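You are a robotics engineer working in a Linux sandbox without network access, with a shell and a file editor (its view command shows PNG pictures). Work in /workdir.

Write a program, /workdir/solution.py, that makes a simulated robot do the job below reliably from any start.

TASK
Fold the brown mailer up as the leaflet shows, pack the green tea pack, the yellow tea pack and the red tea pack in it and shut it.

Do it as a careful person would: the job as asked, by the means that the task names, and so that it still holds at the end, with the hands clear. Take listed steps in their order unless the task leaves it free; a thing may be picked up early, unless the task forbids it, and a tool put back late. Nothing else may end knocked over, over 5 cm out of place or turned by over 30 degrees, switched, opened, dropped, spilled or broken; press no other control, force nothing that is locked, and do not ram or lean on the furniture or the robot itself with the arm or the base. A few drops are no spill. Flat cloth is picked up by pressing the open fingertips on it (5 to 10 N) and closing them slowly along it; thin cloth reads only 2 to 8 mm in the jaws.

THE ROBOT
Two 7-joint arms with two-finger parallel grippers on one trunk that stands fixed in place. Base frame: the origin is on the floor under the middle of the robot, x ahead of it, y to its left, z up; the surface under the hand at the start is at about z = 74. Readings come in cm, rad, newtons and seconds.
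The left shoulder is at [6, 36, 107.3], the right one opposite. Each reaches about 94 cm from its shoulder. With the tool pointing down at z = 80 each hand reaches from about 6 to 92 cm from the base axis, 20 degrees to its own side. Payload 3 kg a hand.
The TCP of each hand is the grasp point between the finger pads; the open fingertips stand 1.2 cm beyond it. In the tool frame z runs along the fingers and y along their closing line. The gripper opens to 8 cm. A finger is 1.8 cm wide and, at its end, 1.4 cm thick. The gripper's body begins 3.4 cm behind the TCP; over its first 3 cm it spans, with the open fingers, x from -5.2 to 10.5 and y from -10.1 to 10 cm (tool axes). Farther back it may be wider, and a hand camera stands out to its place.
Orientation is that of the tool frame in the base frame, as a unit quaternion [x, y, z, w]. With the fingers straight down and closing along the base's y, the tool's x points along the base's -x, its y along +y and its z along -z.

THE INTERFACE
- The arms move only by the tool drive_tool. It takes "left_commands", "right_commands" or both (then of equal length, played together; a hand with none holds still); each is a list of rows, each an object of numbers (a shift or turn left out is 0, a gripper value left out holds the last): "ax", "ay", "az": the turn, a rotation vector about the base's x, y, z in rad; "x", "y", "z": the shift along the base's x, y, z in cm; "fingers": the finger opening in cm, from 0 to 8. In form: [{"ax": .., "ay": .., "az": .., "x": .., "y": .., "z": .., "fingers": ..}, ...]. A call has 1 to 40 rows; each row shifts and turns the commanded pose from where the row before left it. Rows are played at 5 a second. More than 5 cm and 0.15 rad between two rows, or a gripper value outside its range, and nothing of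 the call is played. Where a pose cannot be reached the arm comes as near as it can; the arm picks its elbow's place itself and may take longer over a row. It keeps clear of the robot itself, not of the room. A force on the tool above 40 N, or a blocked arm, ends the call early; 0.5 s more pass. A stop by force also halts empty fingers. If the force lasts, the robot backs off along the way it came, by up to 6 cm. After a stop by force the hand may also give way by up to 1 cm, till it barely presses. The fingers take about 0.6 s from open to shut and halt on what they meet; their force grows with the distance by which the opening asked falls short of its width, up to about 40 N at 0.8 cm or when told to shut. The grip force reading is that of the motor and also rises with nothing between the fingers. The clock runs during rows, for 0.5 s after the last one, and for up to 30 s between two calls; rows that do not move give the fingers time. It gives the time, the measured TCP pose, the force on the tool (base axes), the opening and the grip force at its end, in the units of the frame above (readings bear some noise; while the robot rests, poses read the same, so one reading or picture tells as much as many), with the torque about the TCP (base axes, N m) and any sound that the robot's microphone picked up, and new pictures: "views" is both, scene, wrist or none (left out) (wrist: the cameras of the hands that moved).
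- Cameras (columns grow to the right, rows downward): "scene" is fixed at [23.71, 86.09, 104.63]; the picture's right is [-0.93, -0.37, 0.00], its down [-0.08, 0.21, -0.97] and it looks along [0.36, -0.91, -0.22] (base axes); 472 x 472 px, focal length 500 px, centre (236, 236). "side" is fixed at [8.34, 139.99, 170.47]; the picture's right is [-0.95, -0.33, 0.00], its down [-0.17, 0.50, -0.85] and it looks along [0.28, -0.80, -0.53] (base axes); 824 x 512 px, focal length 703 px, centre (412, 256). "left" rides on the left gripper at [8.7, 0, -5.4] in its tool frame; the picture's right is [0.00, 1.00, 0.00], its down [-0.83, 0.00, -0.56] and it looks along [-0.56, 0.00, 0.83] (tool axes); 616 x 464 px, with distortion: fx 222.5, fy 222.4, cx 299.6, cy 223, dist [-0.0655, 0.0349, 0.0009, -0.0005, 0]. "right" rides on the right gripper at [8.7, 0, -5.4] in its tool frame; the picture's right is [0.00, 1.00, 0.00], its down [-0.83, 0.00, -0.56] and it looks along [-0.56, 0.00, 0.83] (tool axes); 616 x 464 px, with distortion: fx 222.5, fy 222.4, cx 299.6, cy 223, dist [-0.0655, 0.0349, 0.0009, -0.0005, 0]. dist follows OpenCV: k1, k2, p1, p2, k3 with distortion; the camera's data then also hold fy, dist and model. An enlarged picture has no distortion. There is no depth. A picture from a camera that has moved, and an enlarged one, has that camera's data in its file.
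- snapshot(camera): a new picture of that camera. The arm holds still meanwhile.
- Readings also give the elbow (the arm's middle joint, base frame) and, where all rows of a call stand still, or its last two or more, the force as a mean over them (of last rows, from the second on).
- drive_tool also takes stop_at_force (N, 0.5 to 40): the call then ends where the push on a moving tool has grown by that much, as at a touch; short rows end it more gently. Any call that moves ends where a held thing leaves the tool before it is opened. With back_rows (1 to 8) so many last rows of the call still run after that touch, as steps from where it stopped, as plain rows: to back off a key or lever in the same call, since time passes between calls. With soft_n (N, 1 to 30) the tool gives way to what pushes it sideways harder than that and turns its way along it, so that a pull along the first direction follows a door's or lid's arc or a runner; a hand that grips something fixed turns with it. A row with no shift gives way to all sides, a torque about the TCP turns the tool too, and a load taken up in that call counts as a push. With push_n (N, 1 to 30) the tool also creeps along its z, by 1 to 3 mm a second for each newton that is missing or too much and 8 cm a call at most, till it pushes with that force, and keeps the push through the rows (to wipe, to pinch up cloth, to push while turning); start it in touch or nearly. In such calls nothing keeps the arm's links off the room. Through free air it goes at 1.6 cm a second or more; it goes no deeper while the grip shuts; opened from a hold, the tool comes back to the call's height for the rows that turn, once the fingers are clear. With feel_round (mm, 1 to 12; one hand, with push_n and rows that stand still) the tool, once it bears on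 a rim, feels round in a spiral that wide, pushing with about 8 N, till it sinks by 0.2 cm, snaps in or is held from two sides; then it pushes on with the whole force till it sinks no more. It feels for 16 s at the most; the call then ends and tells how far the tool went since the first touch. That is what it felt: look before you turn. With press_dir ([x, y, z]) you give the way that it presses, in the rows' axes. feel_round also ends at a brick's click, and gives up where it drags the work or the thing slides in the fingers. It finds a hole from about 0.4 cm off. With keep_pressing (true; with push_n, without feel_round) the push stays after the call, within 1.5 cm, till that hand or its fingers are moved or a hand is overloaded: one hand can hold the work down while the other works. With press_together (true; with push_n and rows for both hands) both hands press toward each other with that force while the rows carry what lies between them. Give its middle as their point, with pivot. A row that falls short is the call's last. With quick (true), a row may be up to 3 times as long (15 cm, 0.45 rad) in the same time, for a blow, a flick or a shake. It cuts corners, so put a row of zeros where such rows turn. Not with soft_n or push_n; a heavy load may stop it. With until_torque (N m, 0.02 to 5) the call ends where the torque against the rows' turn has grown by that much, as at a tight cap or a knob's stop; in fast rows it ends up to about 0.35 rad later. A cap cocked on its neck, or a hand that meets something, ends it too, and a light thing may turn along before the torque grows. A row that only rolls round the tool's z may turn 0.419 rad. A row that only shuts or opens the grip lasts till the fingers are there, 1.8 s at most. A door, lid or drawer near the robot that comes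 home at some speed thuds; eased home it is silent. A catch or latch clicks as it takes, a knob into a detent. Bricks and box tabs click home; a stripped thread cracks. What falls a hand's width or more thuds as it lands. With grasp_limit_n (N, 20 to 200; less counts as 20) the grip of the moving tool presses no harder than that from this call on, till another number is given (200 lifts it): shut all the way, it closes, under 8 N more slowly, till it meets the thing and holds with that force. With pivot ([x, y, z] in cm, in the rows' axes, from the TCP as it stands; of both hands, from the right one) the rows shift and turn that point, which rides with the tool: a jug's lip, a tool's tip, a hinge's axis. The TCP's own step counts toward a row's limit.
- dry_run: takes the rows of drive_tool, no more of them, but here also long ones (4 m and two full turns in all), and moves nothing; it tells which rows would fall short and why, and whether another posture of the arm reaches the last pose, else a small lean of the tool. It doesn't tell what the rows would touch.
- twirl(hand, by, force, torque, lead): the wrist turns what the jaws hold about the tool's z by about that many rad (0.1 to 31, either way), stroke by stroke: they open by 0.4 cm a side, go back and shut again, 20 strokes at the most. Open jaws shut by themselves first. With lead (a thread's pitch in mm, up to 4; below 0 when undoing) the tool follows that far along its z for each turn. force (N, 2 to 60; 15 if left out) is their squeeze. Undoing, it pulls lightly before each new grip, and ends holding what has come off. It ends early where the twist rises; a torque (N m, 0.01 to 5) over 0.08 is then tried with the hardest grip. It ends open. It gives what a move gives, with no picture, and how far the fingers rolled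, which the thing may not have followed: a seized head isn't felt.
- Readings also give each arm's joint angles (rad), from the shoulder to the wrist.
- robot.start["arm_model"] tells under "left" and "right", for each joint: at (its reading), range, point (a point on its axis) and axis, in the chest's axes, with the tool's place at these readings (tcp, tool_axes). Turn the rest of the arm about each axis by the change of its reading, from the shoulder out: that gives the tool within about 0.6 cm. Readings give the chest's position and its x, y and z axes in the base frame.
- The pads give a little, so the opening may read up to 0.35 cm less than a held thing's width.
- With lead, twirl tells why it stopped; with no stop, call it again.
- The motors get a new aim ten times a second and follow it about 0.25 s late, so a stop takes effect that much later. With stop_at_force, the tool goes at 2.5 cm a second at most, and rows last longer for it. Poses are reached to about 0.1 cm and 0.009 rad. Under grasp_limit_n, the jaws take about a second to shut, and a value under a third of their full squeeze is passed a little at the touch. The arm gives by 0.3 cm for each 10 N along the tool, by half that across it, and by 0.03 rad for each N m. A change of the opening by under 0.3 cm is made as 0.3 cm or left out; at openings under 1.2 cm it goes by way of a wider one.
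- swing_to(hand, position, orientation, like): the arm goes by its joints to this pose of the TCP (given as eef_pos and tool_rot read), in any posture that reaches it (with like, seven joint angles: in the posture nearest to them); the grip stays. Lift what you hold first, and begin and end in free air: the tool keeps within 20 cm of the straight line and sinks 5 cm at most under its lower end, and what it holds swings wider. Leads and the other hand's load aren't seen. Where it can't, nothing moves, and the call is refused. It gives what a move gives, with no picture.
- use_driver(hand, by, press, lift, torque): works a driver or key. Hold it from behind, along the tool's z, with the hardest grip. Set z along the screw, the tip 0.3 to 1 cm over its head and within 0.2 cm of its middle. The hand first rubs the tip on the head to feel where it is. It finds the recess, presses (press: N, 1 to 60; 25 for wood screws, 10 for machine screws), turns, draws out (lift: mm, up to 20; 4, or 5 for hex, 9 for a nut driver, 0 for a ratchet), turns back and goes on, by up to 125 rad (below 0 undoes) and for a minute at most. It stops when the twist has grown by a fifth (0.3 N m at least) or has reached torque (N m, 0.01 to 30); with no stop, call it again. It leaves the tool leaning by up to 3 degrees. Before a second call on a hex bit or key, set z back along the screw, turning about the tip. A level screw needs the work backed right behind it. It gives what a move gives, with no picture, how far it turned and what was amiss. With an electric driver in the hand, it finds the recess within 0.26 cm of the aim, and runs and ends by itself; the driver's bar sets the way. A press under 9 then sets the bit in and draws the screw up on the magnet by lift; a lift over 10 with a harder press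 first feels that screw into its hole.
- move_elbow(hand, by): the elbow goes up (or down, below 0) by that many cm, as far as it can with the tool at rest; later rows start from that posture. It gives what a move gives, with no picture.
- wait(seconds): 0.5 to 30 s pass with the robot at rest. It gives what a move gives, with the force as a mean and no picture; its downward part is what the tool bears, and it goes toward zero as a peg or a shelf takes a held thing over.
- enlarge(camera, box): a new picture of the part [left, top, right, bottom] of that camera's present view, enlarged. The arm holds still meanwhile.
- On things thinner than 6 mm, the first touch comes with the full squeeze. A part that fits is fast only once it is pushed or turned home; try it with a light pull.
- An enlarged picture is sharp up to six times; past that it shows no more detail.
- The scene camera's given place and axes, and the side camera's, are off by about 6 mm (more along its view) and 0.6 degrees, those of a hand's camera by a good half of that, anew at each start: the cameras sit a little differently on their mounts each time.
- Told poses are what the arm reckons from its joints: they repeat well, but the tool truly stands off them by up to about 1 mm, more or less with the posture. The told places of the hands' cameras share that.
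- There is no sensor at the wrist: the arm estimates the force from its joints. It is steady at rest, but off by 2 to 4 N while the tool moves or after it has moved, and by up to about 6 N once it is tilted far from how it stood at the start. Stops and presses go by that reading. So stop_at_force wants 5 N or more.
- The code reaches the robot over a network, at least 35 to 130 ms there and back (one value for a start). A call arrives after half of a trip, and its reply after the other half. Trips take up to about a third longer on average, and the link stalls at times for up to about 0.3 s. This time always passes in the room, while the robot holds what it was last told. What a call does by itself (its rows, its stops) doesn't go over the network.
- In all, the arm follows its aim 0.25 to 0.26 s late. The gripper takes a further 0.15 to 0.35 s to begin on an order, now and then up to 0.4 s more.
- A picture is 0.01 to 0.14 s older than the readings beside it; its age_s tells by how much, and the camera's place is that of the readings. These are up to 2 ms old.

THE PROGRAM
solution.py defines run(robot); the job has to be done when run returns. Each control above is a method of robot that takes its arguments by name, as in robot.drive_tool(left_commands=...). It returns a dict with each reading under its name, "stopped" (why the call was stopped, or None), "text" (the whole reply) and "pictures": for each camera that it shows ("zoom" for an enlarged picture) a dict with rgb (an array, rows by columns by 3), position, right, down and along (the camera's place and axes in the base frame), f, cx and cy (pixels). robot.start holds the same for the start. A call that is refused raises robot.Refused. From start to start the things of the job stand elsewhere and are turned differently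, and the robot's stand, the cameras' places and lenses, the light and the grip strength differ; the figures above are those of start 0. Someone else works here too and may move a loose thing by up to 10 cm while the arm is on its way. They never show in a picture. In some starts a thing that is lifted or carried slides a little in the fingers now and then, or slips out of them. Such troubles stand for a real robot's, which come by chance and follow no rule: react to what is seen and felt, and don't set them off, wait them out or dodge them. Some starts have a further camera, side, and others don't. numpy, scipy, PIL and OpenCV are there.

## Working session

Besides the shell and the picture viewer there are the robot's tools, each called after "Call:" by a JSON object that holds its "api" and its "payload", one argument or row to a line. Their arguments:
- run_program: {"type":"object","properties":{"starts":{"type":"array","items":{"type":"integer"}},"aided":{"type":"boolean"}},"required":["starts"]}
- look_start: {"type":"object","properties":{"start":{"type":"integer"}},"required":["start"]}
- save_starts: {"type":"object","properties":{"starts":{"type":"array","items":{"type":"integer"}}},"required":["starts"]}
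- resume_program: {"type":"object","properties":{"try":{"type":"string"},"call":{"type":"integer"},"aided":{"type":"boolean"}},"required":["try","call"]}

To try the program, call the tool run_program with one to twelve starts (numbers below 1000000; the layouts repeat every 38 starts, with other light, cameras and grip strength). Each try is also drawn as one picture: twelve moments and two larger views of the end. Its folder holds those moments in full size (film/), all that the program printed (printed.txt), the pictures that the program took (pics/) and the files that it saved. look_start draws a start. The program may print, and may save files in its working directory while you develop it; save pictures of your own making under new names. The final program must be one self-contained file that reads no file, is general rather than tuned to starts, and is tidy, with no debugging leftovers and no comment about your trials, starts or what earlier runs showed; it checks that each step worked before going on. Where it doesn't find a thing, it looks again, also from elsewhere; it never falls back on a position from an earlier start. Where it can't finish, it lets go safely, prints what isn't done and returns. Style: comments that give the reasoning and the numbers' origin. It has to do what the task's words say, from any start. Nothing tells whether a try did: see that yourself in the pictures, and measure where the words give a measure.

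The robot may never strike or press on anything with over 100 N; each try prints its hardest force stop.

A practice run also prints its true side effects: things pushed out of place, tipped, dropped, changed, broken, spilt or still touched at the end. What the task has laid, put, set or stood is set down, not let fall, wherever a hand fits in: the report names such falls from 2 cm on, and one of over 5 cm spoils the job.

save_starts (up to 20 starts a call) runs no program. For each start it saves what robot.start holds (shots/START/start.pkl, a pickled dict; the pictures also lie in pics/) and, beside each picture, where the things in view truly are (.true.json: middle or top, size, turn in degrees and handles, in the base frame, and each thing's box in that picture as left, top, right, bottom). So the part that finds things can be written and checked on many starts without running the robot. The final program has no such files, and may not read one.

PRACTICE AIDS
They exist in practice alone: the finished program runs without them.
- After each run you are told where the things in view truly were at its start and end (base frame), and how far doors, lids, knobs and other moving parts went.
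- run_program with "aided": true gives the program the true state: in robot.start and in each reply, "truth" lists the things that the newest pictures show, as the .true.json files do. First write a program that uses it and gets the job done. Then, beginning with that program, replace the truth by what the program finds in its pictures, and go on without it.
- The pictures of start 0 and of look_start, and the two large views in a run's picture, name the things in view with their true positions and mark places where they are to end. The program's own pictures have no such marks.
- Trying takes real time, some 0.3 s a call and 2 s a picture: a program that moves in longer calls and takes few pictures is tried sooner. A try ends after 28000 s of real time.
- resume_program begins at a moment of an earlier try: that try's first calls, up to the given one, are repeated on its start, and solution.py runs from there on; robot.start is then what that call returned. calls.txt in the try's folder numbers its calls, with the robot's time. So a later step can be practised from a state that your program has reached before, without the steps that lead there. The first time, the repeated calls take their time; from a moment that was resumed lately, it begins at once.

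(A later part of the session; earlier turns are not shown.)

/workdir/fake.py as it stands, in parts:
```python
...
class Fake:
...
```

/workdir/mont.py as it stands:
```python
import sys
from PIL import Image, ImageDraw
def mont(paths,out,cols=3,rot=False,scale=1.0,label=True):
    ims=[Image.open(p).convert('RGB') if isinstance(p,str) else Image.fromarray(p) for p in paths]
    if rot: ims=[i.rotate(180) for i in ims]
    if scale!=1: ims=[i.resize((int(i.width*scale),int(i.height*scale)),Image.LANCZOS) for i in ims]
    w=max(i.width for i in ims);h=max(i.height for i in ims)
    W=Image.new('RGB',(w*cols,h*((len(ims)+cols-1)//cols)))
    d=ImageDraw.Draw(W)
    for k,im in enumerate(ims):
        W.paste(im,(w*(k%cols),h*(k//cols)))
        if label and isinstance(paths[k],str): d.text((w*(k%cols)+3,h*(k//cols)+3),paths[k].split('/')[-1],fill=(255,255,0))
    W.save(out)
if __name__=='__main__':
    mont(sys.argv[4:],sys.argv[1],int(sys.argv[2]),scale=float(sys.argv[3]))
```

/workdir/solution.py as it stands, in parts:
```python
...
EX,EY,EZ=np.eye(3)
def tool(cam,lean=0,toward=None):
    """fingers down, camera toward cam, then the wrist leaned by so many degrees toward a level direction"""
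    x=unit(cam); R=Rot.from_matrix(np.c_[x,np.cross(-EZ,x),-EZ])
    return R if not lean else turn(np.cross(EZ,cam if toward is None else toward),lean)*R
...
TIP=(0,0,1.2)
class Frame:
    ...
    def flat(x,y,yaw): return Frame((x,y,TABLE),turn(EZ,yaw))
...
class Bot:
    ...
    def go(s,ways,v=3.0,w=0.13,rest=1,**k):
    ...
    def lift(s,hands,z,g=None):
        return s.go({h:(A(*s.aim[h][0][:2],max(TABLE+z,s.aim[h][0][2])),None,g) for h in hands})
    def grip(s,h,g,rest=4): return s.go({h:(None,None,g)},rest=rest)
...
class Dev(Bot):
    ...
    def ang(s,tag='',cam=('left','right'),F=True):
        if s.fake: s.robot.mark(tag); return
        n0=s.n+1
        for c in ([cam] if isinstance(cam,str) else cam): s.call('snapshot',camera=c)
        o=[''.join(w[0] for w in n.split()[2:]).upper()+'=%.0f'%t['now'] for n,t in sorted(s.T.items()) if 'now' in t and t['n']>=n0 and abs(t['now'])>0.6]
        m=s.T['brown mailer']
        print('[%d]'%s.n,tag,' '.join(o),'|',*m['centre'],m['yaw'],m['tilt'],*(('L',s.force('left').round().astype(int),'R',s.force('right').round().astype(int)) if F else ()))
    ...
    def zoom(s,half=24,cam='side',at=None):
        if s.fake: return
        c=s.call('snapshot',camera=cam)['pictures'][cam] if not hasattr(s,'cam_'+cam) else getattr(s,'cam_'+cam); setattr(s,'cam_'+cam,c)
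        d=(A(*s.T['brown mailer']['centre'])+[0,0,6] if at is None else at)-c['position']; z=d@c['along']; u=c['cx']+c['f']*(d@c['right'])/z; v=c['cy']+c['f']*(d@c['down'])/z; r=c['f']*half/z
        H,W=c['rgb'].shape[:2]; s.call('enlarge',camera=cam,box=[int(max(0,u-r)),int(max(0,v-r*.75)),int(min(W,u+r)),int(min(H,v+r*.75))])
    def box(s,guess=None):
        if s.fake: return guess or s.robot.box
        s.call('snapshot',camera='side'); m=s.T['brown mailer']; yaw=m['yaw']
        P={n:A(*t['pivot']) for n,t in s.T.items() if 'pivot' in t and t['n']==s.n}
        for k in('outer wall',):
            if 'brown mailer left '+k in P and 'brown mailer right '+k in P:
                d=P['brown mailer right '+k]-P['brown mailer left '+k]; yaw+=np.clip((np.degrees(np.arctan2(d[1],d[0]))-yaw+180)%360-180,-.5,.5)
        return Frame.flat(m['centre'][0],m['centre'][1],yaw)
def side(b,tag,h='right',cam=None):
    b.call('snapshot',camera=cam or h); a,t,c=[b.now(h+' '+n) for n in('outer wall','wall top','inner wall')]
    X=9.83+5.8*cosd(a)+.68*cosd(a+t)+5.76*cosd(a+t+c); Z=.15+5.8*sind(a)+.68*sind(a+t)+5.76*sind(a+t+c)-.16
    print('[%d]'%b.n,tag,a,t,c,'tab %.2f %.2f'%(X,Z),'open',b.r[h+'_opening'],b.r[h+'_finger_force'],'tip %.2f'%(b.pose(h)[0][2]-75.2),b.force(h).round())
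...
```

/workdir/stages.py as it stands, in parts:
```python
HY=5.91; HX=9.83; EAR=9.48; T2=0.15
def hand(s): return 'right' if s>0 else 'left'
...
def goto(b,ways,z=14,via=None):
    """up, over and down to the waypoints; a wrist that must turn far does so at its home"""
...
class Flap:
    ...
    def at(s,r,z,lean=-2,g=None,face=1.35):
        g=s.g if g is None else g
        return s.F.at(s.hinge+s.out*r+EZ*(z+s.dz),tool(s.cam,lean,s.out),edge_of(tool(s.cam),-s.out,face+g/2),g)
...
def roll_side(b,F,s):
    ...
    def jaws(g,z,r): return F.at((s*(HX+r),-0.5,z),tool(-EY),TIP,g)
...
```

```bash
cd /workdir; cat stages.py; cat dev.py; cat e.py; cat mk
```

```text
HY=5.91; HX=9.83; EAR=9.48; T2=0.15
def hand(s): return 'right' if s>0 else 'left'
def other(h): return HANDS[h=='left']
def home(h): return A(48,34 if h=='left' else -34,98)
def edge_of(R,d,r):
    """tool point of the fingertip edge that lies r from the closing centre toward d"""
    return (0,r*np.sign(R.apply(EY)@d),1.2)
def goto(b,ways,z=14,via=None):
    """up, over and down to the waypoints; a wrist that must turn far does so at its home"""
    b.lift(list(ways),z); W={}
    for h,(p,R,g) in ways.items():
        top=A(p[0],p[1],max(p[2],TABLE+z)); W[h]=[]
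        if abs(b.rewind(h,top,R)[1])>0.5 if via is None else via:
            keep=b.aim[h]; b.aim[h]=(home(h),keep[1]); W[h]=[(home(h),keep[1])]+b.fly(h,home(h),R,g,keep[0])+[(top,R,g)]; b.aim[h]=keep
        else: W[h]=b.fly(h,top,R,g)
    n=max(map(len,W.values())); b.go({h:w[:1]*(n-len(w))+w for h,w in W.items()},v=4.8,w=0.148)
    return b.go(ways)
def park(b,hands,z=20):
    b.lift(hands,z); b.go({h:(home(h),None) for h in hands},v=4.8)
    b.go({h:b.fly(h,home(h),tool(-EX),8) for h in hands},w=0.148)
def hold_pose(F,X,Y,cam,z): return F.at((X,Y,z),tool(cam),TIP,8)
def press(b,h,F,X,Y,cam): b.go({h:hold_pose(F,X,Y,cam,0.02)},v=0.4,rest=2)
class Flap:
    """a finger's back at the free edge of a flap that lies flat"""
    def __init__(s,F,hinge,out,L,cam,g=0):
        s.F=F; s.hinge=A(*hinge,0); s.out=A(*out,0); s.L=L; s.cam=cam; s.dz=0; s.g=g
    def at(s,r,z,lean=-2,g=None,face=1.35):
        g=s.g if g is None else g
        return s.F.at(s.hinge+s.out*r+EZ*(z+s.dz),tool(s.cam,lean,s.out),edge_of(tool(s.cam),-s.out,face+g/2),g)
    def arc(s,a,r,lean): return s.at(r*cosd(a)+T2*sind(a),T2+r*sind(a)-T2*cosd(a),lean)
    def ready(s): return s.at(s.L+0.7,1.0)
def edge_lift(b,h,f,up,squeeze=0.25,gain=0.08):
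    b.go({h:f.at(f.L+0.7,-0.1)},v=0.3,rest=2)
    f.dz+=b.pose(h)[0][2]-f.at(0,0)[0][2]-0.03
    b.go({h:[f.at(f.L+0.7,0.1),f.at(f.L+0.6,0)]})
    b.go({h:f.at(f.L-squeeze,0)},v=0.12)
    b.go({h:[f.at(np.sqrt(f.L**2-z*z)-squeeze-gain*min(z,3),z) for z in steps(0,up,0.4)[1:]]}); b.ang('lifted',h)
def fold_ear(b,F,sx,sy,h,cam=-1,hcam=-1):
    hh=other(h); f=Flap(F,(sx*EAR,sy*8.3),(sx,0),5.47,cam*EY); spot=(-11.6*sx,0,hcam*EY)
    goto(b,{hh:hold_pose(F,*spot,1.5),h:f.ready()},z=9); press(b,hh,F,*spot)
    edge_lift(b,h,f,2.5)
    b.go({h:[f.arc(a,np.interp(a,[32,90],[5.0,4.3]),np.interp(a,[32,90],[-2,10])) for a in steps(32,158,6)]}); b.wait(4); b.ang('ear over',h)
    b.go({h:[f.arc(a,4.3,10) for a in steps(158,78,10)]+[f.at(2.5,8,10)]}); b.lift([hh],9); b.ang('ear rest',h)
def drag(b,h,F,G,pose,centre=(0,5,0)):
    """slide the pinched blank from frame F to G; pose(frame) gives the hand's waypoint"""
    dy=(G.yaw-F.yaw+180)%360-180; c0,c1=F(centre),G(centre); way=[]
    for t in steps(0,1,1/max(abs(dy)/5,np.linalg.norm(c1-c0)/1.5,1)):
        R=turn(EZ,F.yaw+dy*t); way.append(pose(Frame(c0+(c1-c0)*t-R.apply(centre),R)))
    b.go({h:way},rest=2)
def wall(F,sy,th): return F.about((0,sy*HY,T2),sy*EX,th)
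def ear_grip(F,sx,sy,lean,th=0,back=0,g=None,cam=-1):
    """jaws on a standing ear whose wall is at angle th; lean is toward the wall's free edge"""
    return wall(F,sy,th).at((sx*EAR,sy*(HY+2.6),T2+4.1),tool(cam*EY,lean,sy*EY),(0,0,0.3+back),g)
def take_ear(b,h,*a,z=14,**k):
    goto(b,{h:ear_grip(*a,back=3.5,g=5,**k)},z); b.go({h:ear_grip(*a,**k)},v=1.5); b.grip(h,0)
def leave_ear(b,h,*a,**k):
    b.grip(h,4); b.go({h:ear_grip(*a,back=4,**k)},v=1.5)
def wall_grip(F,sx,th,r,g=None,tilt=0):
    """jaws on the end of the front wall, the pads r up from its hinge"""
    return wall(F,-1,th).at((sx*8.05,-HY-r,T2),turn(EX,90-tilt)*tool(sx*EX),(0,0,0.3),g)
DEEP=2.2
def front_up(b,F,s):
    h,hh=hand(s),hand(-s)
    take_ear(b,h,F,s,-1,22); b.go({h:[ear_grip(F,s,-1,22,a) for a in steps(0,66,5)]}); b.ang('front 66',h)
def hand_over(b,F,s):
    h,hh=hand(s),hand(-s)
    goto(b,{hh:wall_grip(F,-s,65,9,2)}); b.go({hh:wall_grip(F,-s,65,DEEP)},v=1.0); b.grip(hh,0)
    leave_ear(b,h,F,s,-1,22,66); b.lift([h],14); b.go({hh:[wall_grip(F,-s,a,DEEP) for a in steps(65,83,4)]}); b.ang('front 83')
def back_up(b,F,s):
    h,hh=hand(s),hand(-s)
    take_ear(b,h,F,s,1,38); b.go({h:[ear_grip(F,s,1,38,a) for a in steps(0,58,5)]}); b.wait(4)
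    b.go({h:[ear_grip(F,s,1,38,a) for a in steps(58,30,5)]}); b.grip(h,2.5); b.ang('back rest',h)
    th=b.now('back wall')
    b.go({h:ear_grip(F,s,1,68,th)}); b.grip(h,0); b.go({h:[ear_grip(F,s,1,68,a) for a in steps(th,92,4)]}); b.ang('back 92')
def trap(b,F,s):
    h,hh=hand(s),hand(-s)
    b.go({hh:wall_grip(F,-s,95,DEEP-0.1)},w=0.05,rest=2)
    leave_ear(b,h,F,s,1,68,92); b.lift([h],14); b.ang('held')
def roll_side(b,F,s):
    h=hand(s); f=Flap(F,(s*HX,-0.5),(s,0),12.07,-EY,6.0)
    goto(b,{h:f.ready()}); edge_lift(b,h,f,4.0)
    b.go({h:[f.arc(a,np.interp(a,[20,45],[11.5,10.7]),np.interp(a,[20,40,70,90],[-2,22,22,12])) for a in steps(20,88,4)]},v=1.0); b.ang('up',h)
    def over(th,lean): return f.at(-0.5+4.4*cosd(th)+T2*sind(th),5.95+4.4*sind(th)-T2*cosd(th),lean)
    b.go({h:[over(a,np.interp(a,[90,150],[12,0])) for a in steps(90,180,8)]},v=1.0); b.ang('level',h)
    def jaws(g,z,r): return F.at((s*(HX+r),-0.5,z),tool(-EY),TIP,g)
    b.go({h:[jaws(6,4.5,-0.6),jaws(6,3.2,-0.34),jaws(6,2.0,-0.34)]},v=0.5); b.ang('down',h)
    b.grip(h,3.5); b.ang('3.5',h); b.grip(h,1.3); b.ang('1.3',h)
    b.go({h:jaws(None,1.3,-0.34)},v=0.2,rest=2); b.ang('pressed',h)
    b.grip(h,0); b.ang('shut',h); print(b.r[h+'_opening'])
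    b.grip(h,4); b.ang('open',h); b.lift([h],14); b.ang('off')
import pickle,os
class Dev(Bot):
    def __init__(s,robot):
        s.T={}; Bot.__init__(s,robot,robot.start if 'arm_model' in robot.start else MODEL); s.upd(robot.start); s.fake=type(robot).__name__=='Fake'
    def upd(s,r):
        tr=r.get('truth')
        if isinstance(tr,dict): tr=tr.get('things',tr)
        for t in tr or []: s.T[t['name']]=dict(t,n=s.n)
    def call(s,name,**k):
        r=Bot.call(s,name,**k); s.upd(r)
        with open('log.txt','a') as f: f.write('#### %d %s\n%s\n'%(s.n,name,r['text']))
        for l in r['text'].split('\n'):
            if 'sound' in l or 'click' in l or 'heard' in l: print('  ~',s.n,l[:120])
        return r
    def ang(s,tag='',cam=('left','right'),F=True):
        if s.fake: s.robot.mark(tag); return
        n0=s.n+1
        for c in ([cam] if isinstance(cam,str) else cam): s.call('snapshot',camera=c)
        o=[''.join(w[0] for w in n.split()[2:]).upper()+'=%.0f'%t['now'] for n,t in sorted(s.T.items()) if 'now' in t and t['n']>=n0 and abs(t['now'])>0.6]
        m=s.T['brown mailer']
        print('[%d]'%s.n,tag,' '.join(o),'|',*m['centre'],m['yaw'],m['tilt'],*(('L',s.force('left').round().astype(int),'R',s.force('right').round().astype(int)) if F else ()))
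    def now(s,name): return s.T['brown mailer '+name]['now'] if not s.fake else 30
    def zoom(s,half=24,cam='side',at=None):
        if s.fake: return
        c=s.call('snapshot',camera=cam)['pictures'][cam] if not hasattr(s,'cam_'+cam) else getattr(s,'cam_'+cam); setattr(s,'cam_'+cam,c)
        d=(A(*s.T['brown mailer']['centre'])+[0,0,6] if at is None else at)-c['position']; z=d@c['along']; u=c['cx']+c['f']*(d@c['right'])/z; v=c['cy']+c['f']*(d@c['down'])/z; r=c['f']*half/z
        H,W=c['rgb'].shape[:2]; s.call('enlarge',camera=cam,box=[int(max(0,u-r)),int(max(0,v-r*.75)),int(min(W,u+r)),int(min(H,v+r*.75))])
    def box(s,guess=None):
        if s.fake: return guess or s.robot.box
        s.call('snapshot',camera='side'); m=s.T['brown mailer']; yaw=m['yaw']
        P={n:A(*t['pivot']) for n,t in s.T.items() if 'pivot' in t and t['n']==s.n}
        for k in('outer wall',):
            if 'brown mailer left '+k in P and 'brown mailer right '+k in P:
                d=P['brown mailer right '+k]-P['brown mailer left '+k]; yaw+=np.clip((np.degrees(np.arctan2(d[1],d[0]))-yaw+180)%360-180,-.5,.5)
        return Frame.flat(m['centre'][0],m['centre'][1],yaw)
def side(b,tag,h='right',cam=None):
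    b.call('snapshot',camera=cam or h); a,t,c=[b.now(h+' '+n) for n in('outer wall','wall top','inner wall')]
    X=9.83+5.8*cosd(a)+.68*cosd(a+t)+5.76*cosd(a+t+c); Z=.15+5.8*sind(a)+.68*sind(a+t)+5.76*sind(a+t+c)-.16
    print('[%d]'%b.n,tag,a,t,c,'tab %.2f %.2f'%(X,Z),'open',b.r[h+'_opening'],b.r[h+'_finger_force'],'tip %.2f'%(b.pose(h)[0][2]-75.2),b.force(h).round())
def shot(b,h,P,half):
    c=b.call('snapshot',camera=h)['pictures'][h]; d=P-c['position']; z=d@c['along']; u=c['cx']+c['f']*(d@c['right'])/z; v=c['cy']+c['f']*(d@c['down'])/z; r=c['f']*half/z
    b.call('enlarge',camera=h,box=[int(u-r),int(v-r*.75),int(u+r),int(v+r*.75)])
def run(robot):
    b=Dev(robot); F=Frame.flat(59,-10,-91); h='right'
    goto(b,{h:F.at((6,15,18),tool(-EY,0),(8.7,0,-5.4),8)}); b.call('snapshot',camera=h); shot(b,h,F((8,23,0.3)),7); shot(b,h,F((10,16,0.3)),7)
#!/bin/bash
cd /workdir; cat core.py model.py dev.py stages.py e.py > solution.py
```

```bash
cd /workdir; ls runs/050_start26 | head; cat runs/050_start26/printed.txt; tail -n 20 runs/050_start26/solution.py 2>/dev/null; cat fake.py; cat links.py; cat vis.py
```

```text
calls.txt
film
film.png
log.txt
pics
printed.txt
solution.py
[5] z .6 89.9 70.4 109.2 tab 9.15 0.26 open 3.02 1.6 tip 1.66 [-8.  5. 26.]
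       91.5 90.0 [-3. -9. 26.] [ 3.  4. -3.]
[7] dx 1.2 89.8 71.4 107.7 tab 9.10 0.25 open 3.02 1.4 tip 1.64 [-10.  -3.  30.]
       91.5 90.0 [ 5. -9. 30.] [-0.  4. -3.]
  ~ 8 heard: click, click
  !! 8 stopped in row 5 (right hand): the force on the tool passed its limit at 40 N (the readings are from after the stop); the commanded pose is now the measured one
[9] dx 0.7 89.5 90.9 88.4 tab 9.08 0.03 open 2.96 0.0 tip 1.45 [-2. -3.  7.]
       91.3 89.8 [ 3. -1.  7.] [-4.  1.  0.]
[11] dx 0.2 90.6 90.9 88.4 tab 9.08 0.01 open 2.96 0.1 tip 1.47 [ -5. -14.  25.]
       91.3 89.7 [15. -1. 25.] [-7.  1. -1.]
[13] hard 90.6 90.9 88.4 tab 9.08 0.01 open 2.96 0.0 tip 1.44 [ -7. -18.  30.]
       91.3 89.7 [20. -2. 30.] [-8.  1. -1.]
[15] back 89.5 90.8 88.5 tab 9.08 0.03 open 2.96 0.1 tip 2.59 [-0. -0.  0.]
       91.3 89.6 [ 0. -0.  0.] [-3. -0.  1.]
[17] off 89.5 90.8 88.5 tab 9.08 0.03 open 2.96 0.1 tip 8.88 [-2.  1. -1.]
       91.3 89.6 [-0. -2. -1.] [-3. -1.  1.]
    def over(th,lean): return f.at(-0.5+4.4*cosd(th)+T2*sind(th),5.95+4.4*sind(th)-T2*cosd(th),lean)
    b.go({h:[over(a,np.interp(a,[90,150],[12,0])) for a in steps(90,180,8)]},v=1.0); b.ang('level',h)
    def jaws(g,z,r): return F.at((s*(HX+r),-0.5,z),tool(-EY),TIP,g)
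    b.go({h:[jaws(6,4.5,-0.6),jaws(6,3.2,-0.34),jaws(6,2.0,-0.34)]},v=0.5); b.ang('down',h)
    b.grip(h,3.5); b.ang('3.5',h); b.grip(h,1.3); b.ang('1.3',h)
    b.go({h:jaws(None,1.3,-0.34)},v=0.2,rest=2); b.ang('pressed',h)
    b.grip(h,0); b.ang('shut',h); print(b.r[h+'_opening'])
    b.grip(h,4); b.ang('open',h); b.lift([h],14); b.ang('off')
def run(robot):
    b=Dev(robot); F=Frame.flat(56.6,0.2,-104); s=1; h='right'; hh='left'
    p,R=b.aim[h]; ph,Rh=b.aim[hh]
    def jaws(g,z,dx=0): return (A(p[0],p[1],TABLE+z+1.2)+F.R.apply(EX)*dx,R,g)
    def walls(tag): side(b,tag); print('      ',b.now('front wall'),b.now('back wall'),F.R.inv().apply(b.force(h)).round(),F.R.inv().apply(b.force(hh)).round())
    b.go({h:jaws(None,2.6)},v=0.3); b.grip(h,3)
    b.go({h:jaws(None,2.6,1.5)},v=0.1,rest=2)
    b.go({h:jaws(None,0.6,1.7)},v=0.1,rest=2); walls('z .6')
    for dx in (1.2,0.7,0.2):
        b.go({h:jaws(None,0.5,dx)},v=0.1,rest=2); walls('dx %.1f'%dx)
    b.go({h:jaws(None,0.2,0.0)},v=0.1,rest=2); walls('hard')
    b.go({h:jaws(None,2.5,0.5)},v=0.3,rest=2); walls('back'); b.lift([h],10); walls('off')
"""kinematic stand-in: reports joint margins and hand clearances between marks"""
import numpy as np,pickle,sys
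from core import *
from links import gap
def hand_boxes(g):
    B=[(A(0,0,-6.9),A(3.1,10.1,3.5),None),(A(-4.05,0,-6.1),A(1.15,1.7,1.9),None),(A(0,0,-19),A(4.2,4.2,8.6),None),
       (A(8.7+.56*1.15,0,-5.4-.83*1.15),A(2.1,2.1,1.15),turn(EY,-34).as_matrix()),(A(6,0,-9),A(3,.6,.6),None)]
    for s in(1,-1):
        B+=[(A(0,s*(g/2+.68),.3),A(.9,.68,.9),None),(A(0,s*(g/2+1.2),-1.3),A(.95,.8,.7),None),(A(0,s*(g/2+1.4),-2.7),A(1.05,1.1,.7),None)]
    return B
def pts(B):
    o=[]
    for c,h,M in B:
        G=np.stack(np.meshgrid(*[np.linspace(-x,x,2+int(x*1.5)) for x in h]),-1).reshape(-1,3); G=G[(abs(G)>h-1e-6).sum(1)>=2]
        o.append(c+(G if M is None else G@M.T))
    return np.vstack(o)
def sdf(B,P):
    d=[]
    for c,h,M in B:
        q=abs((P-c) if M is None else (P-c)@M)-h; d.append(np.linalg.norm(np.maximum(q,0),axis=1)+np.minimum(q.max(1),0))
    return np.min(d,0)
class Fake:
    def __init__(s,box,n=26):
        s.box=box; s.start=pickle.load(open('/workdir/shots/%d/start.pkl'%n,'rb')); s.arm={h:Arm(s.start,h) for h in HANDS}
        s.p={h:(A(*s.start[h+'_eef_pos']),Rot.from_quat(s.start[h+'_tool_rot'])) for h in HANDS}; s.g={h:8 for h in HANDS}; s.q={h:s.arm[h].q0 for h in HANDS}; s.reset(); s.t=0
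    def reset(s): s.m={'left':(9,0),'right':(9,0),'hh':99,'ww':99,'z':99}
    def mark(s,tag):
        m=s.m; print('%-14s'%tag,'L %.2f j%d R %.2f j%d'%(*m['left'],*m['right']),'hand-hand %.1f links %.1f body-z %.1f t=%.0f'%(m['hh'],m['ww'],m['z'],s.t)); s.reset()
    def reply(s):
        r={'stopped':None,'text':''}
        for h in HANDS: r.update({h+'_eef_pos':s.p[h][0],h+'_tool_rot':s.p[h][1].as_quat(),h+'_wrist_force':np.zeros(3),h+'_torque':0,h+'_joint angles':s.q[h],h+'_opening':s.g[h]})
        return r
    def wait(s,seconds): s.t+=seconds; return s.reply()
    def drive_tool(s,**k):
        R={h:k[h+'_commands'] for h in HANDS if h+'_commands' in k}
        for i in range(len(next(iter(R.values())))):
            s.t+=.2
            for h in R:
                r=R[h][i]; d=A(*[r.get(a,0) for a in('x','y','z','ax','ay','az')]); s.g[h]=r.get('fingers',s.g[h])
                if not d.any(): continue
                s.p[h]=(s.p[h][0]+d[:3],Rot.from_rotvec(d[3:])*s.p[h][1])
                s.q[h],m=s.arm[h].ik(*s.p[h],s.q[h],8); L=s.arm[h].lim
                s.m[h]=min(s.m[h],(m,1+int(np.minimum(s.q[h]-L[:,0],L[:,1]-s.q[h]).argmin())))
                s.m['z']=min(s.m['z'],(s.p[h][1].apply(pts(hand_boxes(0)[:5]))+s.p[h][0])[:,2].min()-TABLE)
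            (a,Ra),(b,Rb)=s.p['left'],s.p['right']
            if np.linalg.norm(a-b)<60:
                Ba,Bb=hand_boxes(s.g['left']),hand_boxes(s.g['right'])
                s.m['hh']=min(s.m['hh'],sdf(Bb,Rb.inv().apply(Ra.apply(pts(Ba))+a-b)).min(),sdf(Ba,Ra.inv().apply(Rb.apply(pts(Bb))+b-a)).min())
                s.m['ww']=min(s.m['ww'],gap(s.arm,s.q)[0])
        s.t+=.5
        return s.reply()
if __name__=='__main__':
    G={}; exec(open('solution.py').read(),G); G['run'](Fake(Frame.flat(*map(float,sys.argv[1:4]))))
"""sphere model of the arm's last links and the hand, for arm-arm clearance"""
import numpy as np
def spheres(arm,q):
    x,M,P,Z=arm.fk(q)
    # wrist centre: crossing of axes 5 and 6
    a=np.linalg.lstsq(np.c_[Z[4],-Z[5]],P[5]-P[4],rcond=None)[0]; w=P[4]+a[0]*Z[4]
    e=P[3]+Z[3]*((w-P[3])@Z[3]); z5=Z[4]*np.sign((w-e)@Z[4]); z6=Z[5]; z7=M[:,2]
    o7=x+z7*((w-x)@z7); S=[]
    def seg(a,b,r,name,n=4):
        for t in np.linspace(0,1,n): S.append((*(a+(b-a)*t),r,name))
    seg(e-z6*4,e+z6*4,6.3,4,2); seg(w-z5*34,w-z5*21,5.6,5); seg(w-z5*17-z6*4,w-z5*9-z6*8.5,3.8,5); seg(w-z6*7.3-z5*3,w-z6*7.3,5.6,5,2)
    seg(w-z6*0,w+z6*1,4.8,6,2); seg(o7-z7*3.8,o7+z7*2,4.6,6,3); seg(o7+z7*7.5,o7+z7*8,4.6,7,2)
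    S.append((*(x+M@[8.7+.6,0,-6.4]),2.6,9))
    seg(x+M@[0,-7,-7],x+M@[0,7,-7],3.3,8,6)
    return np.array(S)
def gap(arms,qs,skip=True):
    a,b=[spheres(arms[h],qs[h]) for h in('left','right')]
    d=np.linalg.norm(a[:,None,:3]-b[:,:3],axis=2)-a[:,3:4]-b[:,3]
    if skip: d[(a[:,4:5]>=8)&(b[:,4]>=8)]=99
    i,j=np.unravel_index(d.argmin(),d.shape); return d[i,j],int(a[i,4]),int(b[j,4])
import numpy as np, json, cv2
from PIL import Image
def load(p):
    d=json.load(open(p.replace('.png','.json'))); d={k:(np.array(v) if isinstance(v,list) else v) for k,v in d.items()}
    d['rgb']=np.array(Image.open(p).convert('RGB')); return d
def project(c,P):
    P=np.asarray(P,float)-c['position']
    z=P@c['along']; x=P@c['right']/z; y=P@c['down']/z
    if 'dist' in c and c['dist'] is not None:
        k1,k2,p1,p2,k3=c['dist']; r2=x*x+y*y; g=1+k1*r2+k2*r2*r2+k3*r2**3
        x,y=x*g+2*p1*x*y+p2*(r2+2*x*x), y*g+p1*(r2+2*y*y)+2*p2*x*y
    return np.stack([c['f']*x+c['cx'],c.get('fy',c['f'])*y+c['cy']],-1),z
def ortho(c,org,yaw,xr,yr,res,z):
    xs=np.arange(xr[0],xr[1],1/res); ys=np.arange(yr[1],yr[0],-1/res)
    X,Y=np.meshgrid(xs,ys); cs,sn=np.cos(yaw),np.sin(yaw)
    P=np.stack([org[0]+cs*X-sn*Y,org[1]+sn*X+cs*Y,0*X+z],-1)
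    uv,d=project(c,P)
    return cv2.remap(c['rgb'],(uv[...,0]-.5).astype('f4'),(uv[...,1]-.5).astype('f4'),cv2.INTER_CUBIC)
```

View /workdir/start0/pics/000_side.png

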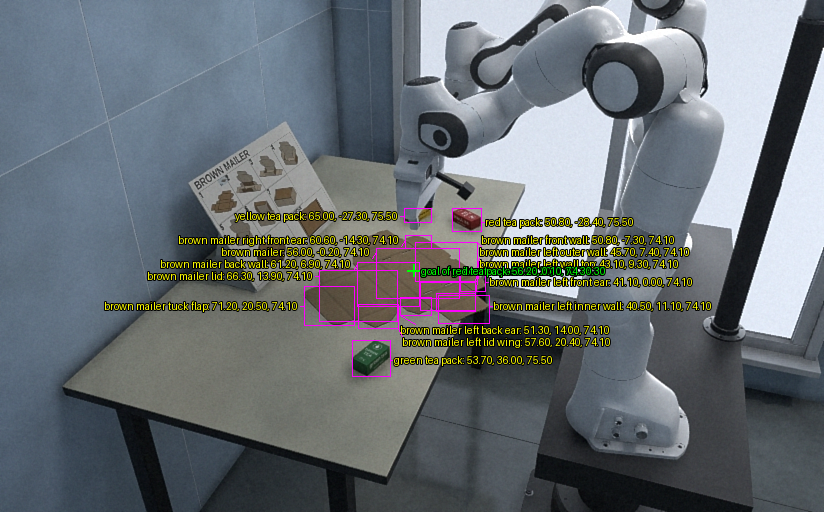

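```bash
cd /workdir; python3 - <<'E'
s=open('stages.py').read()
i=s.index("    def jaws(g,z,r): return F.at((s*(HX+r)")
s=s[:i]+'''    def jaws(g,z,r): return F.at((s*(HX+r),-0.5,z),tool(-EY),TIP,g)
    b.go({h:[jaws(6,4.5,-0.6),jaws(6,3.2,-0.34),jaws(6,2.6,-0.34)]},v=0.5); b.ang('down',h)
def lock_side(b,F,s):
    h=hand(s)
    def pad(X,z): return F.at((s*(X+1.5),-0.5,z),tool(-EY),TIP)
    b.grip(h,3); b.go({h:pad(9.5,2.6)},v=0.15,rest=2); side(b,'out',h)
    b.go({h:pad(9.7,0.7)},v=0.12,rest=2); side(b,'low',h)
    b.go({h:pad(8.6,0.65)},v=0.07,rest=2); side(b,'drawn',h)
    b.go({h:pad(8.5,2.6)},v=0.3); b.grip(h,6); b.lift([h],14); b.ang('off')
def front_grip(F,sx,back=0,g=None): return F.at((sx*7.4,-HY,3.3+back),tool(sx*EX),(0,0,0),g)
def second_holder(b,F,s):
    h,hh=hand(s),hand(-s)
    goto(b,{h:front_grip(F,s,5,3)}); b.go({h:front_grip(F,s)},v=1.0); b.grip(h,0)
    b.grip(hh,3); b.lift([hh],14); b.ang('second holder')
'''
open('stages.py','w').write(s)
E
cat > e.py <<'E'
def run(robot):
    b=Dev(robot); F=b.box(); print(F.p,F.yaw)
    second_holder(b,F,1); F=b.box(); print(F.p,F.yaw)
    roll_side(b,F,-1); lock_side(b,F,-1); b.zoom()
E
./mk; cat > /tmp/f.py <<'E'
import sys; sys.path.insert(0,'/workdir')
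from fake import *
G={}; exec(open('solution.py').read(),G); G['side']=lambda *a:None
r=Fake(Frame.flat(56.8,0.2,-104)); b=G['Dev'](r); F=r.box
G['goto'](b,{'left':G['wall_grip'](F,-1,95,2.1)}); b.ang('pre')
G['second_holder'](b,F,1); G['roll_side'](b,F,-1); G['lock_side'](b,F,-1)
E
python3 /tmp/f.py
```

```text
pre            L 0.43 j4 R 9.00 j0 hand-hand 24.8 links 24.9 body-z 5.0 t=8
second holder  L 0.85 j4 R 0.39 j4 hand-hand 5.1 links 2.6 body-z 6.7 t=21
lifted         L 0.43 j4 R 9.00 j0 hand-hand 6.1 links 5.6 body-z 4.3 t=36
up             L 0.92 j4 R 9.00 j0 hand-hand 9.0 links 9.1 body-z 5.7 t=41
level          L 0.92 j4 R 9.00 j0 hand-hand 1.5 links 2.0 body-z 10.6 t=44
down           L 0.98 j4 R 9.00 j0 hand-hand 1.5 links 1.9 body-z 7.2 t=46
off            L 0.96 j4 R 9.00 j0 hand-hand 1.7 links 1.7 body-z 5.2 t=64
```

```bash
cd /workdir; sed -i 's/^def front_grip.*/def front_grip(F,sx,back=0,g=None): return F.at((sx*7.2,-HY,3.9),tool(sx*EX,10),(0,0,back),g)/' stages.py; ./mk; python3 /tmp/f.py
```

```text
pre            L 0.43 j4 R 9.00 j0 hand-hand 24.8 links 24.9 body-z 5.0 t=8
second holder  L 0.85 j4 R 0.39 j4 hand-hand 5.7 links 4.5 body-z 6.2 t=21
lifted         L 0.43 j4 R 9.00 j0 hand-hand 8.2 links 8.6 body-z 4.3 t=36
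up             L 0.92 j4 R 9.00 j0 hand-hand 10.0 links 12.1 body-z 5.7 t=41
level          L 0.92 j4 R 9.00 j0 hand-hand 2.3 links 5.1 body-z 10.6 t=44
down           L 0.98 j4 R 9.00 j0 hand-hand 2.0 links 5.0 body-z 7.2 t=46
off            L 0.96 j4 R 9.00 j0 hand-hand 2.3 links 4.6 body-z 5.2 t=64
```

Call:
{"api": "resume_program", "payload": {
  "try": "runs/050_start26",
  "call": 157,
  "aided": true
}}

```text
start 26: the program ran to its end; ended at 313 s after 39 calls; force stops 1, the hardest at 40 N; side effects: parcel front is still touched; picture: runs/052_start26/film.png
truly, at the start (base frame, cm): brown mailer middle [59.0, -10.0, 74.1], turned -91.0 degrees; green tea pack middle [79.3, 19.6, 75.5], turned -99.0 degrees; brown mailer inside top [59.4, -10.0, 74.3], turned -91.0 degrees; yellow tea pack middle [70.9, -37.1, 75.5], turned 90.0 degrees; red tea pack middle [87.6, -27.3, 75.5], turned 176.0 degrees; brown mailer left inner wall middle [59.3, 9.1, 74.1], turned to 0.0 degrees (shut 90.0, open 0.0); brown mailer left wall top middle [59.2, 5.9, 74.1], turned to 0.0 degrees (shut 90.0, open 0.0); brown mailer left front ear middle [50.5, 2.2, 74.1], turned to -0.0 degrees (shut 90.0, open 0.0); brown mailer left outer wall middle [59.2, 2.7, 74.1], turned to -0.0 degrees (shut 90.0, open 0.0); brown mailer left back ear middle [67.8, 2.0, 74.1], turned to 0.0 degrees (shut 90.0, open 0.0); brown mailer front wall middle [50.3, -9.9, 74.1], turned to -0.0 degrees (shut 90.0, open 0.0); brown mailer right front ear middle [50.2, -22.0, 74.1], turned to -0.0 degrees (shut 90.0, open 0.0); brown mailer right inner wall middle [58.8, -29.2, 74.1], turned to 0.0 degrees (shut 90.0, open 0.0); brown mailer right wall top middle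 [58.8, -26.0, 74.1], turned to 0.0 degrees (shut 90.0, open 0.0); brown mailer back wall middle [67.8, -10.1, 74.1], turned to -0.0 degrees (shut 90.0, open 0.0); brown mailer left lid wing middle [76.7, 0.6, 74.1], turned to 0.0 degrees (shut 90.0, open 0.0)
truly, at the end (base frame, cm): brown mailer middle [56.8, 0.3, 74.2], turned -104.0 degrees; green tea pack middle [79.3, 19.6, 75.5], turned -99.0 degrees; brown mailer inside top [57.1, 0.2, 74.3], turned -104.0 degrees; yellow tea pack middle [70.9, -37.1, 75.5], turned 90.0 degrees; red tea pack middle [87.6, -27.3, 75.5], turned 176.0 degrees; brown mailer right inner wall middle [54.6, -8.6, 77.1], turned to 88.7 degrees (shut 90.0, open 0.0); brown mailer right outer wall middle [54.4, -9.3, 77.1], turned to 89.5 degrees (shut 90.0, open 0.0); brown mailer right wall top middle [54.5, -9.0, 80.0], turned to 90.6 degrees (shut 90.0, open 0.0); brown mailer left lid wing middle [65.2, 9.3, 85.8], turned to 0.0 degrees (shut 90.0, open 0.0); brown mailer front wall middle [51.0, 1.7, 77.1], turned to 89.7 degrees (shut 90.0, open 0.0); brown mailer left inner wall middle [59.4, 10.8, 80.7], turned to 55.5 degrees (shut 90.0, open 0.0); brown mailer left wall top middle [60.0, 13.3, 79.1], turned to 45.4 degrees (shut 90.0, open 0.0); brown mailer left front ear middle [55.9, 10.3, 77.0], turned to 88.7 degrees (shut 90.0, open 0.0); brown mailer left outer wall middle [59.6, 11.6, 76.4], turned to 51.4 degrees (shut 90.0, open 0.0); brown mailer left back ear middle [62.3, 8.7, 77.0], turned to 88.7 degrees (shut 90.0, open 0.0); brown mailer lid middle [62.6, -1.2, 85.7], turned to 0.1 degrees (shut 90.0, open 0.0)
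truly, parts that move: brown mailer left inner wall turns from 90 (shut) to 0 (open) degrees: 0 at the start, 0 to 95.7 on the way, 55.5 at the end; brown mailer left wall top turns from 90 (shut) to 0 (open) degrees: 0 at the start, 0 to 89 on the way, 45.4 at the end; brown mailer left front ear turns from 90 (shut) to 0 (open) degrees: -0 at the start, -0 to 90.2 on the way, 88.7 at the end; brown mailer left outer wall turns from 90 (shut) to 0 (open) degrees: -0 at the start, -0 to 90.1 on the way, 51.4 at the end; brown mailer left back ear turns from 90 (shut) to 0 (open) degrees: 0 at the start, 0 to 91.4 on the way, 88.7 at the end; brown mailer front wall turns from 90 (shut) to 0 (open) degrees: -0 at the start, -0 to 91.5 on the way, 89.7 at the end; brown mailer right front ear turns from 90 (shut) to 0 (open) degrees: -0 at the start, -0 to 91.1 on the way, 89.5 at the end; brown mailer right inner wall turns from 90 (shut) to 0 (open) degrees: 0 at the start, 0 to 117.3 on the way, 88.7 at the end
[56.8  0.2 74. ] -104.1068047370731
[10] second holder BW=90 FW=90 LBE=89 LFE=90 RBE=90 RFE=90 RIW=89 ROW=90 RWT=91 | 56.7 0.2 74.2 -104.0 0 L [ 2  4 -2] R [0 0 1]
[56.7  0.2 74. ] -104.0
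[19] lifted BW=90 FW=90 LBE=89 LFE=90 LIW=11 LOW=8 LWT=12 ROW=90 RWT=91 | 56.7 0.1 74.2 -104.0 0 L [ 6  8 -2] R [-2 -4  2]
[21] up FW=90 LBE=89 LFE=90 LIW=12 LOW=61 LWT=42 RBE=90 RIW=89 ROW=90 RWT=91 | 56.7 0.2 74.2 -104.0 0 L [4 4 0] R [-1 -1  0]
[23] level BW=90 FW=90 LBE=89 LFE=90 LIW=13 LOW=79 LWT=89 RIW=89 ROW=90 RWT=91 | 56.7 0.3 74.2 -104.0 0 L [4 1 0] R [-1  0  0]
[25] down BW=90 FW=90 LBE=89 LFE=89 LIW=61 LOW=87 LWT=82 RBE=90 RIW=89 ROW=90 RWT=91 | 56.7 0.3 74.2 -104.0 0 L [ 1  2 -1] R [0 1 1]
[28] out 89.0 78.1 91.1 tab 8.09 0.30 open 3.12 5.1 tip 2.61 [-4. -8. -2.]
[30] low 89.0 77.0 93.0 tab 8.17 0.30 open 3.15 6.5 tip 1.60 [ -7. -10.  20.]
[32] drawn 90.1 74.3 95.7 tab 8.17 0.30 open 3.04 2.1 tip 1.59 [-1.  4. 20.]
[37] off FW=90 LBE=89 LFE=89 LIW=56 LOW=51 LWT=45 RIW=89 ROW=90 RWT=91 | 56.8 0.3 74.2 -104.0 0 L [ 2  3 -2] R [0 0 1]
```

```bash
cd /workdir; cat lg.py; cat pm.py; ls runs/052_start26/pics; python3 lg.py 25 32 052
```

```text
import re,sys,glob
run=sorted(glob.glob('runs/*'))[-1] if len(sys.argv)<4 else glob.glob('runs/%s*'%sys.argv[3])[0]
t=open(run+'/log.txt').read().split('#### ')[1:]
a,b=int(sys.argv[1]),int(sys.argv[2])
for x in t:
    n=int(x.split()[0])
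    if a<=n<=b and 'eef_pos' in x:
        g=lambda k:re.search(k+r': (.*)',x).group(1).replace(' ','')
        ex=[l[:200] for l in x.split('\n')[1:] if l and not l.startswith(('t:','left','right','chest','stops so'))]
        print(x.split('\n')[0],*[h[0].upper()+' '+' '.join(g(h+k) for k in('_eef_pos','_wrist_force','_opening','_joint angles')) for h in('left','right')],ex)
"""montage of the last N pictures (matching a pattern) of the newest run -> m1.png"""
import sys,glob
from mont import mont
run=sorted(glob.glob('runs/*'))[-1]; a=sys.argv
P=sorted(p for p in glob.glob(run+'/pics/*.png') if any(k in p.split('/')[-1] for k in a[2].split(',')) and '000_' not in p)[-int(a[1]):]
mont(P,'m1.png',min(len(P),int(a[4]) if len(a)>4 else 3),scale=float(a[3]) if len(a)>3 else 0.8)
194_right.json
194_right.png
195_side.json
195_side.png
204_left.json
204_left.png
205_right.json
205_right.png
206_side.json
206_side.png
215_left.json
215_left.png
217_left.json
217_left.png
219_left.json
219_left.png
221_left.json
221_left.png
225_left.json
225_left.png
227_left.json
227_left.png
229_left.json
229_left.png
234_left.json
234_left.png
235_right.json
235_right.png
236_side.json
236_side.png
237_zoom.json
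237_zoom.png
26 drive_tool L [58.35,9.4,77.77] [0.5,0.9,-2.6] 3.02 [-1.936,-0.805,2.412,1.991,0.878,0.691,-0.344] R [49.36,-5.22,77.98] [0.9,2.4,0.1] 0.26 [0.55,0.49,0.084,2.328,0.351,0.208,-1.049] []
27 drive_tool L [58.52,10.54,77.81] [-3.5,-7.9,-2.4] 3.12 [-1.948,-0.798,2.409,2.005,0.887,0.689,-0.374] R [49.4,-4.97,78.02] [3.7,9.0,0.3] 0.26 [0.548,0.492,0.089,2.323,0.351,0.206,-1.052] []
29 drive_tool L [58.74,10.37,76.8] [-6.8,-10.3,19.7] 3.15 [-1.963,-0.822,2.428,1.99,0.915,0.675,-0.387] R [49.38,-5.0,77.94] [5.2,10.3,1.3] 0.26 [0.581,0.494,0.059,2.32,0.374,0.211,-1.063] []
31 drive_tool L [58.65,10.04,76.79] [-1.4,4.5,19.9] 3.04 [-2.002,-0.794,2.478,1.995,0.855,0.641,-0.342] R [49.32,-5.25,77.91] [2.0,4.4,0.6] 0.26 [0.571,0.492,0.068,2.325,0.38,0.206,-1.073] []
```

```bash
cd /workdir; sed -n '178,186p' runs/052_start26/calls.txt | cut -c1-100; python3 - <<'E'
s=open('stages.py').read()
s=s.replace("""    b.grip(h,3); b.go({h:pad(9.5,2.6)},v=0.15,rest=2); side(b,'out',h)
""","""    b.grip(h,3); b.go({h:pad(7.8,1.9)},v=0.3); side(b,'in',h); b.go({h:pad(9.6,2.9)},v=0.15,rest=2); side(b,'out',h)
""")
open('stages.py','w').write(s)
E
cat > e.py <<'E'
def run(robot):
    b=Dev(robot); F=Frame.flat(56.7,0.2,-104)
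    b.go({'left':F.at((-9.49,-.5,2.6),tool(-EY))}); lock_side(b,F,-1); b.zoom()
E
./mk
```

```text
178 287.2 s snapshot
179 290.6 s drive_tool
180 290.6 s snapshot
181 293.2 s drive_tool
182 293.2 s snapshot
183 295.2 s drive_tool
184 298.3 s drive_tool
185 298.4 s snapshot
186 302.5 s drive_tool
```

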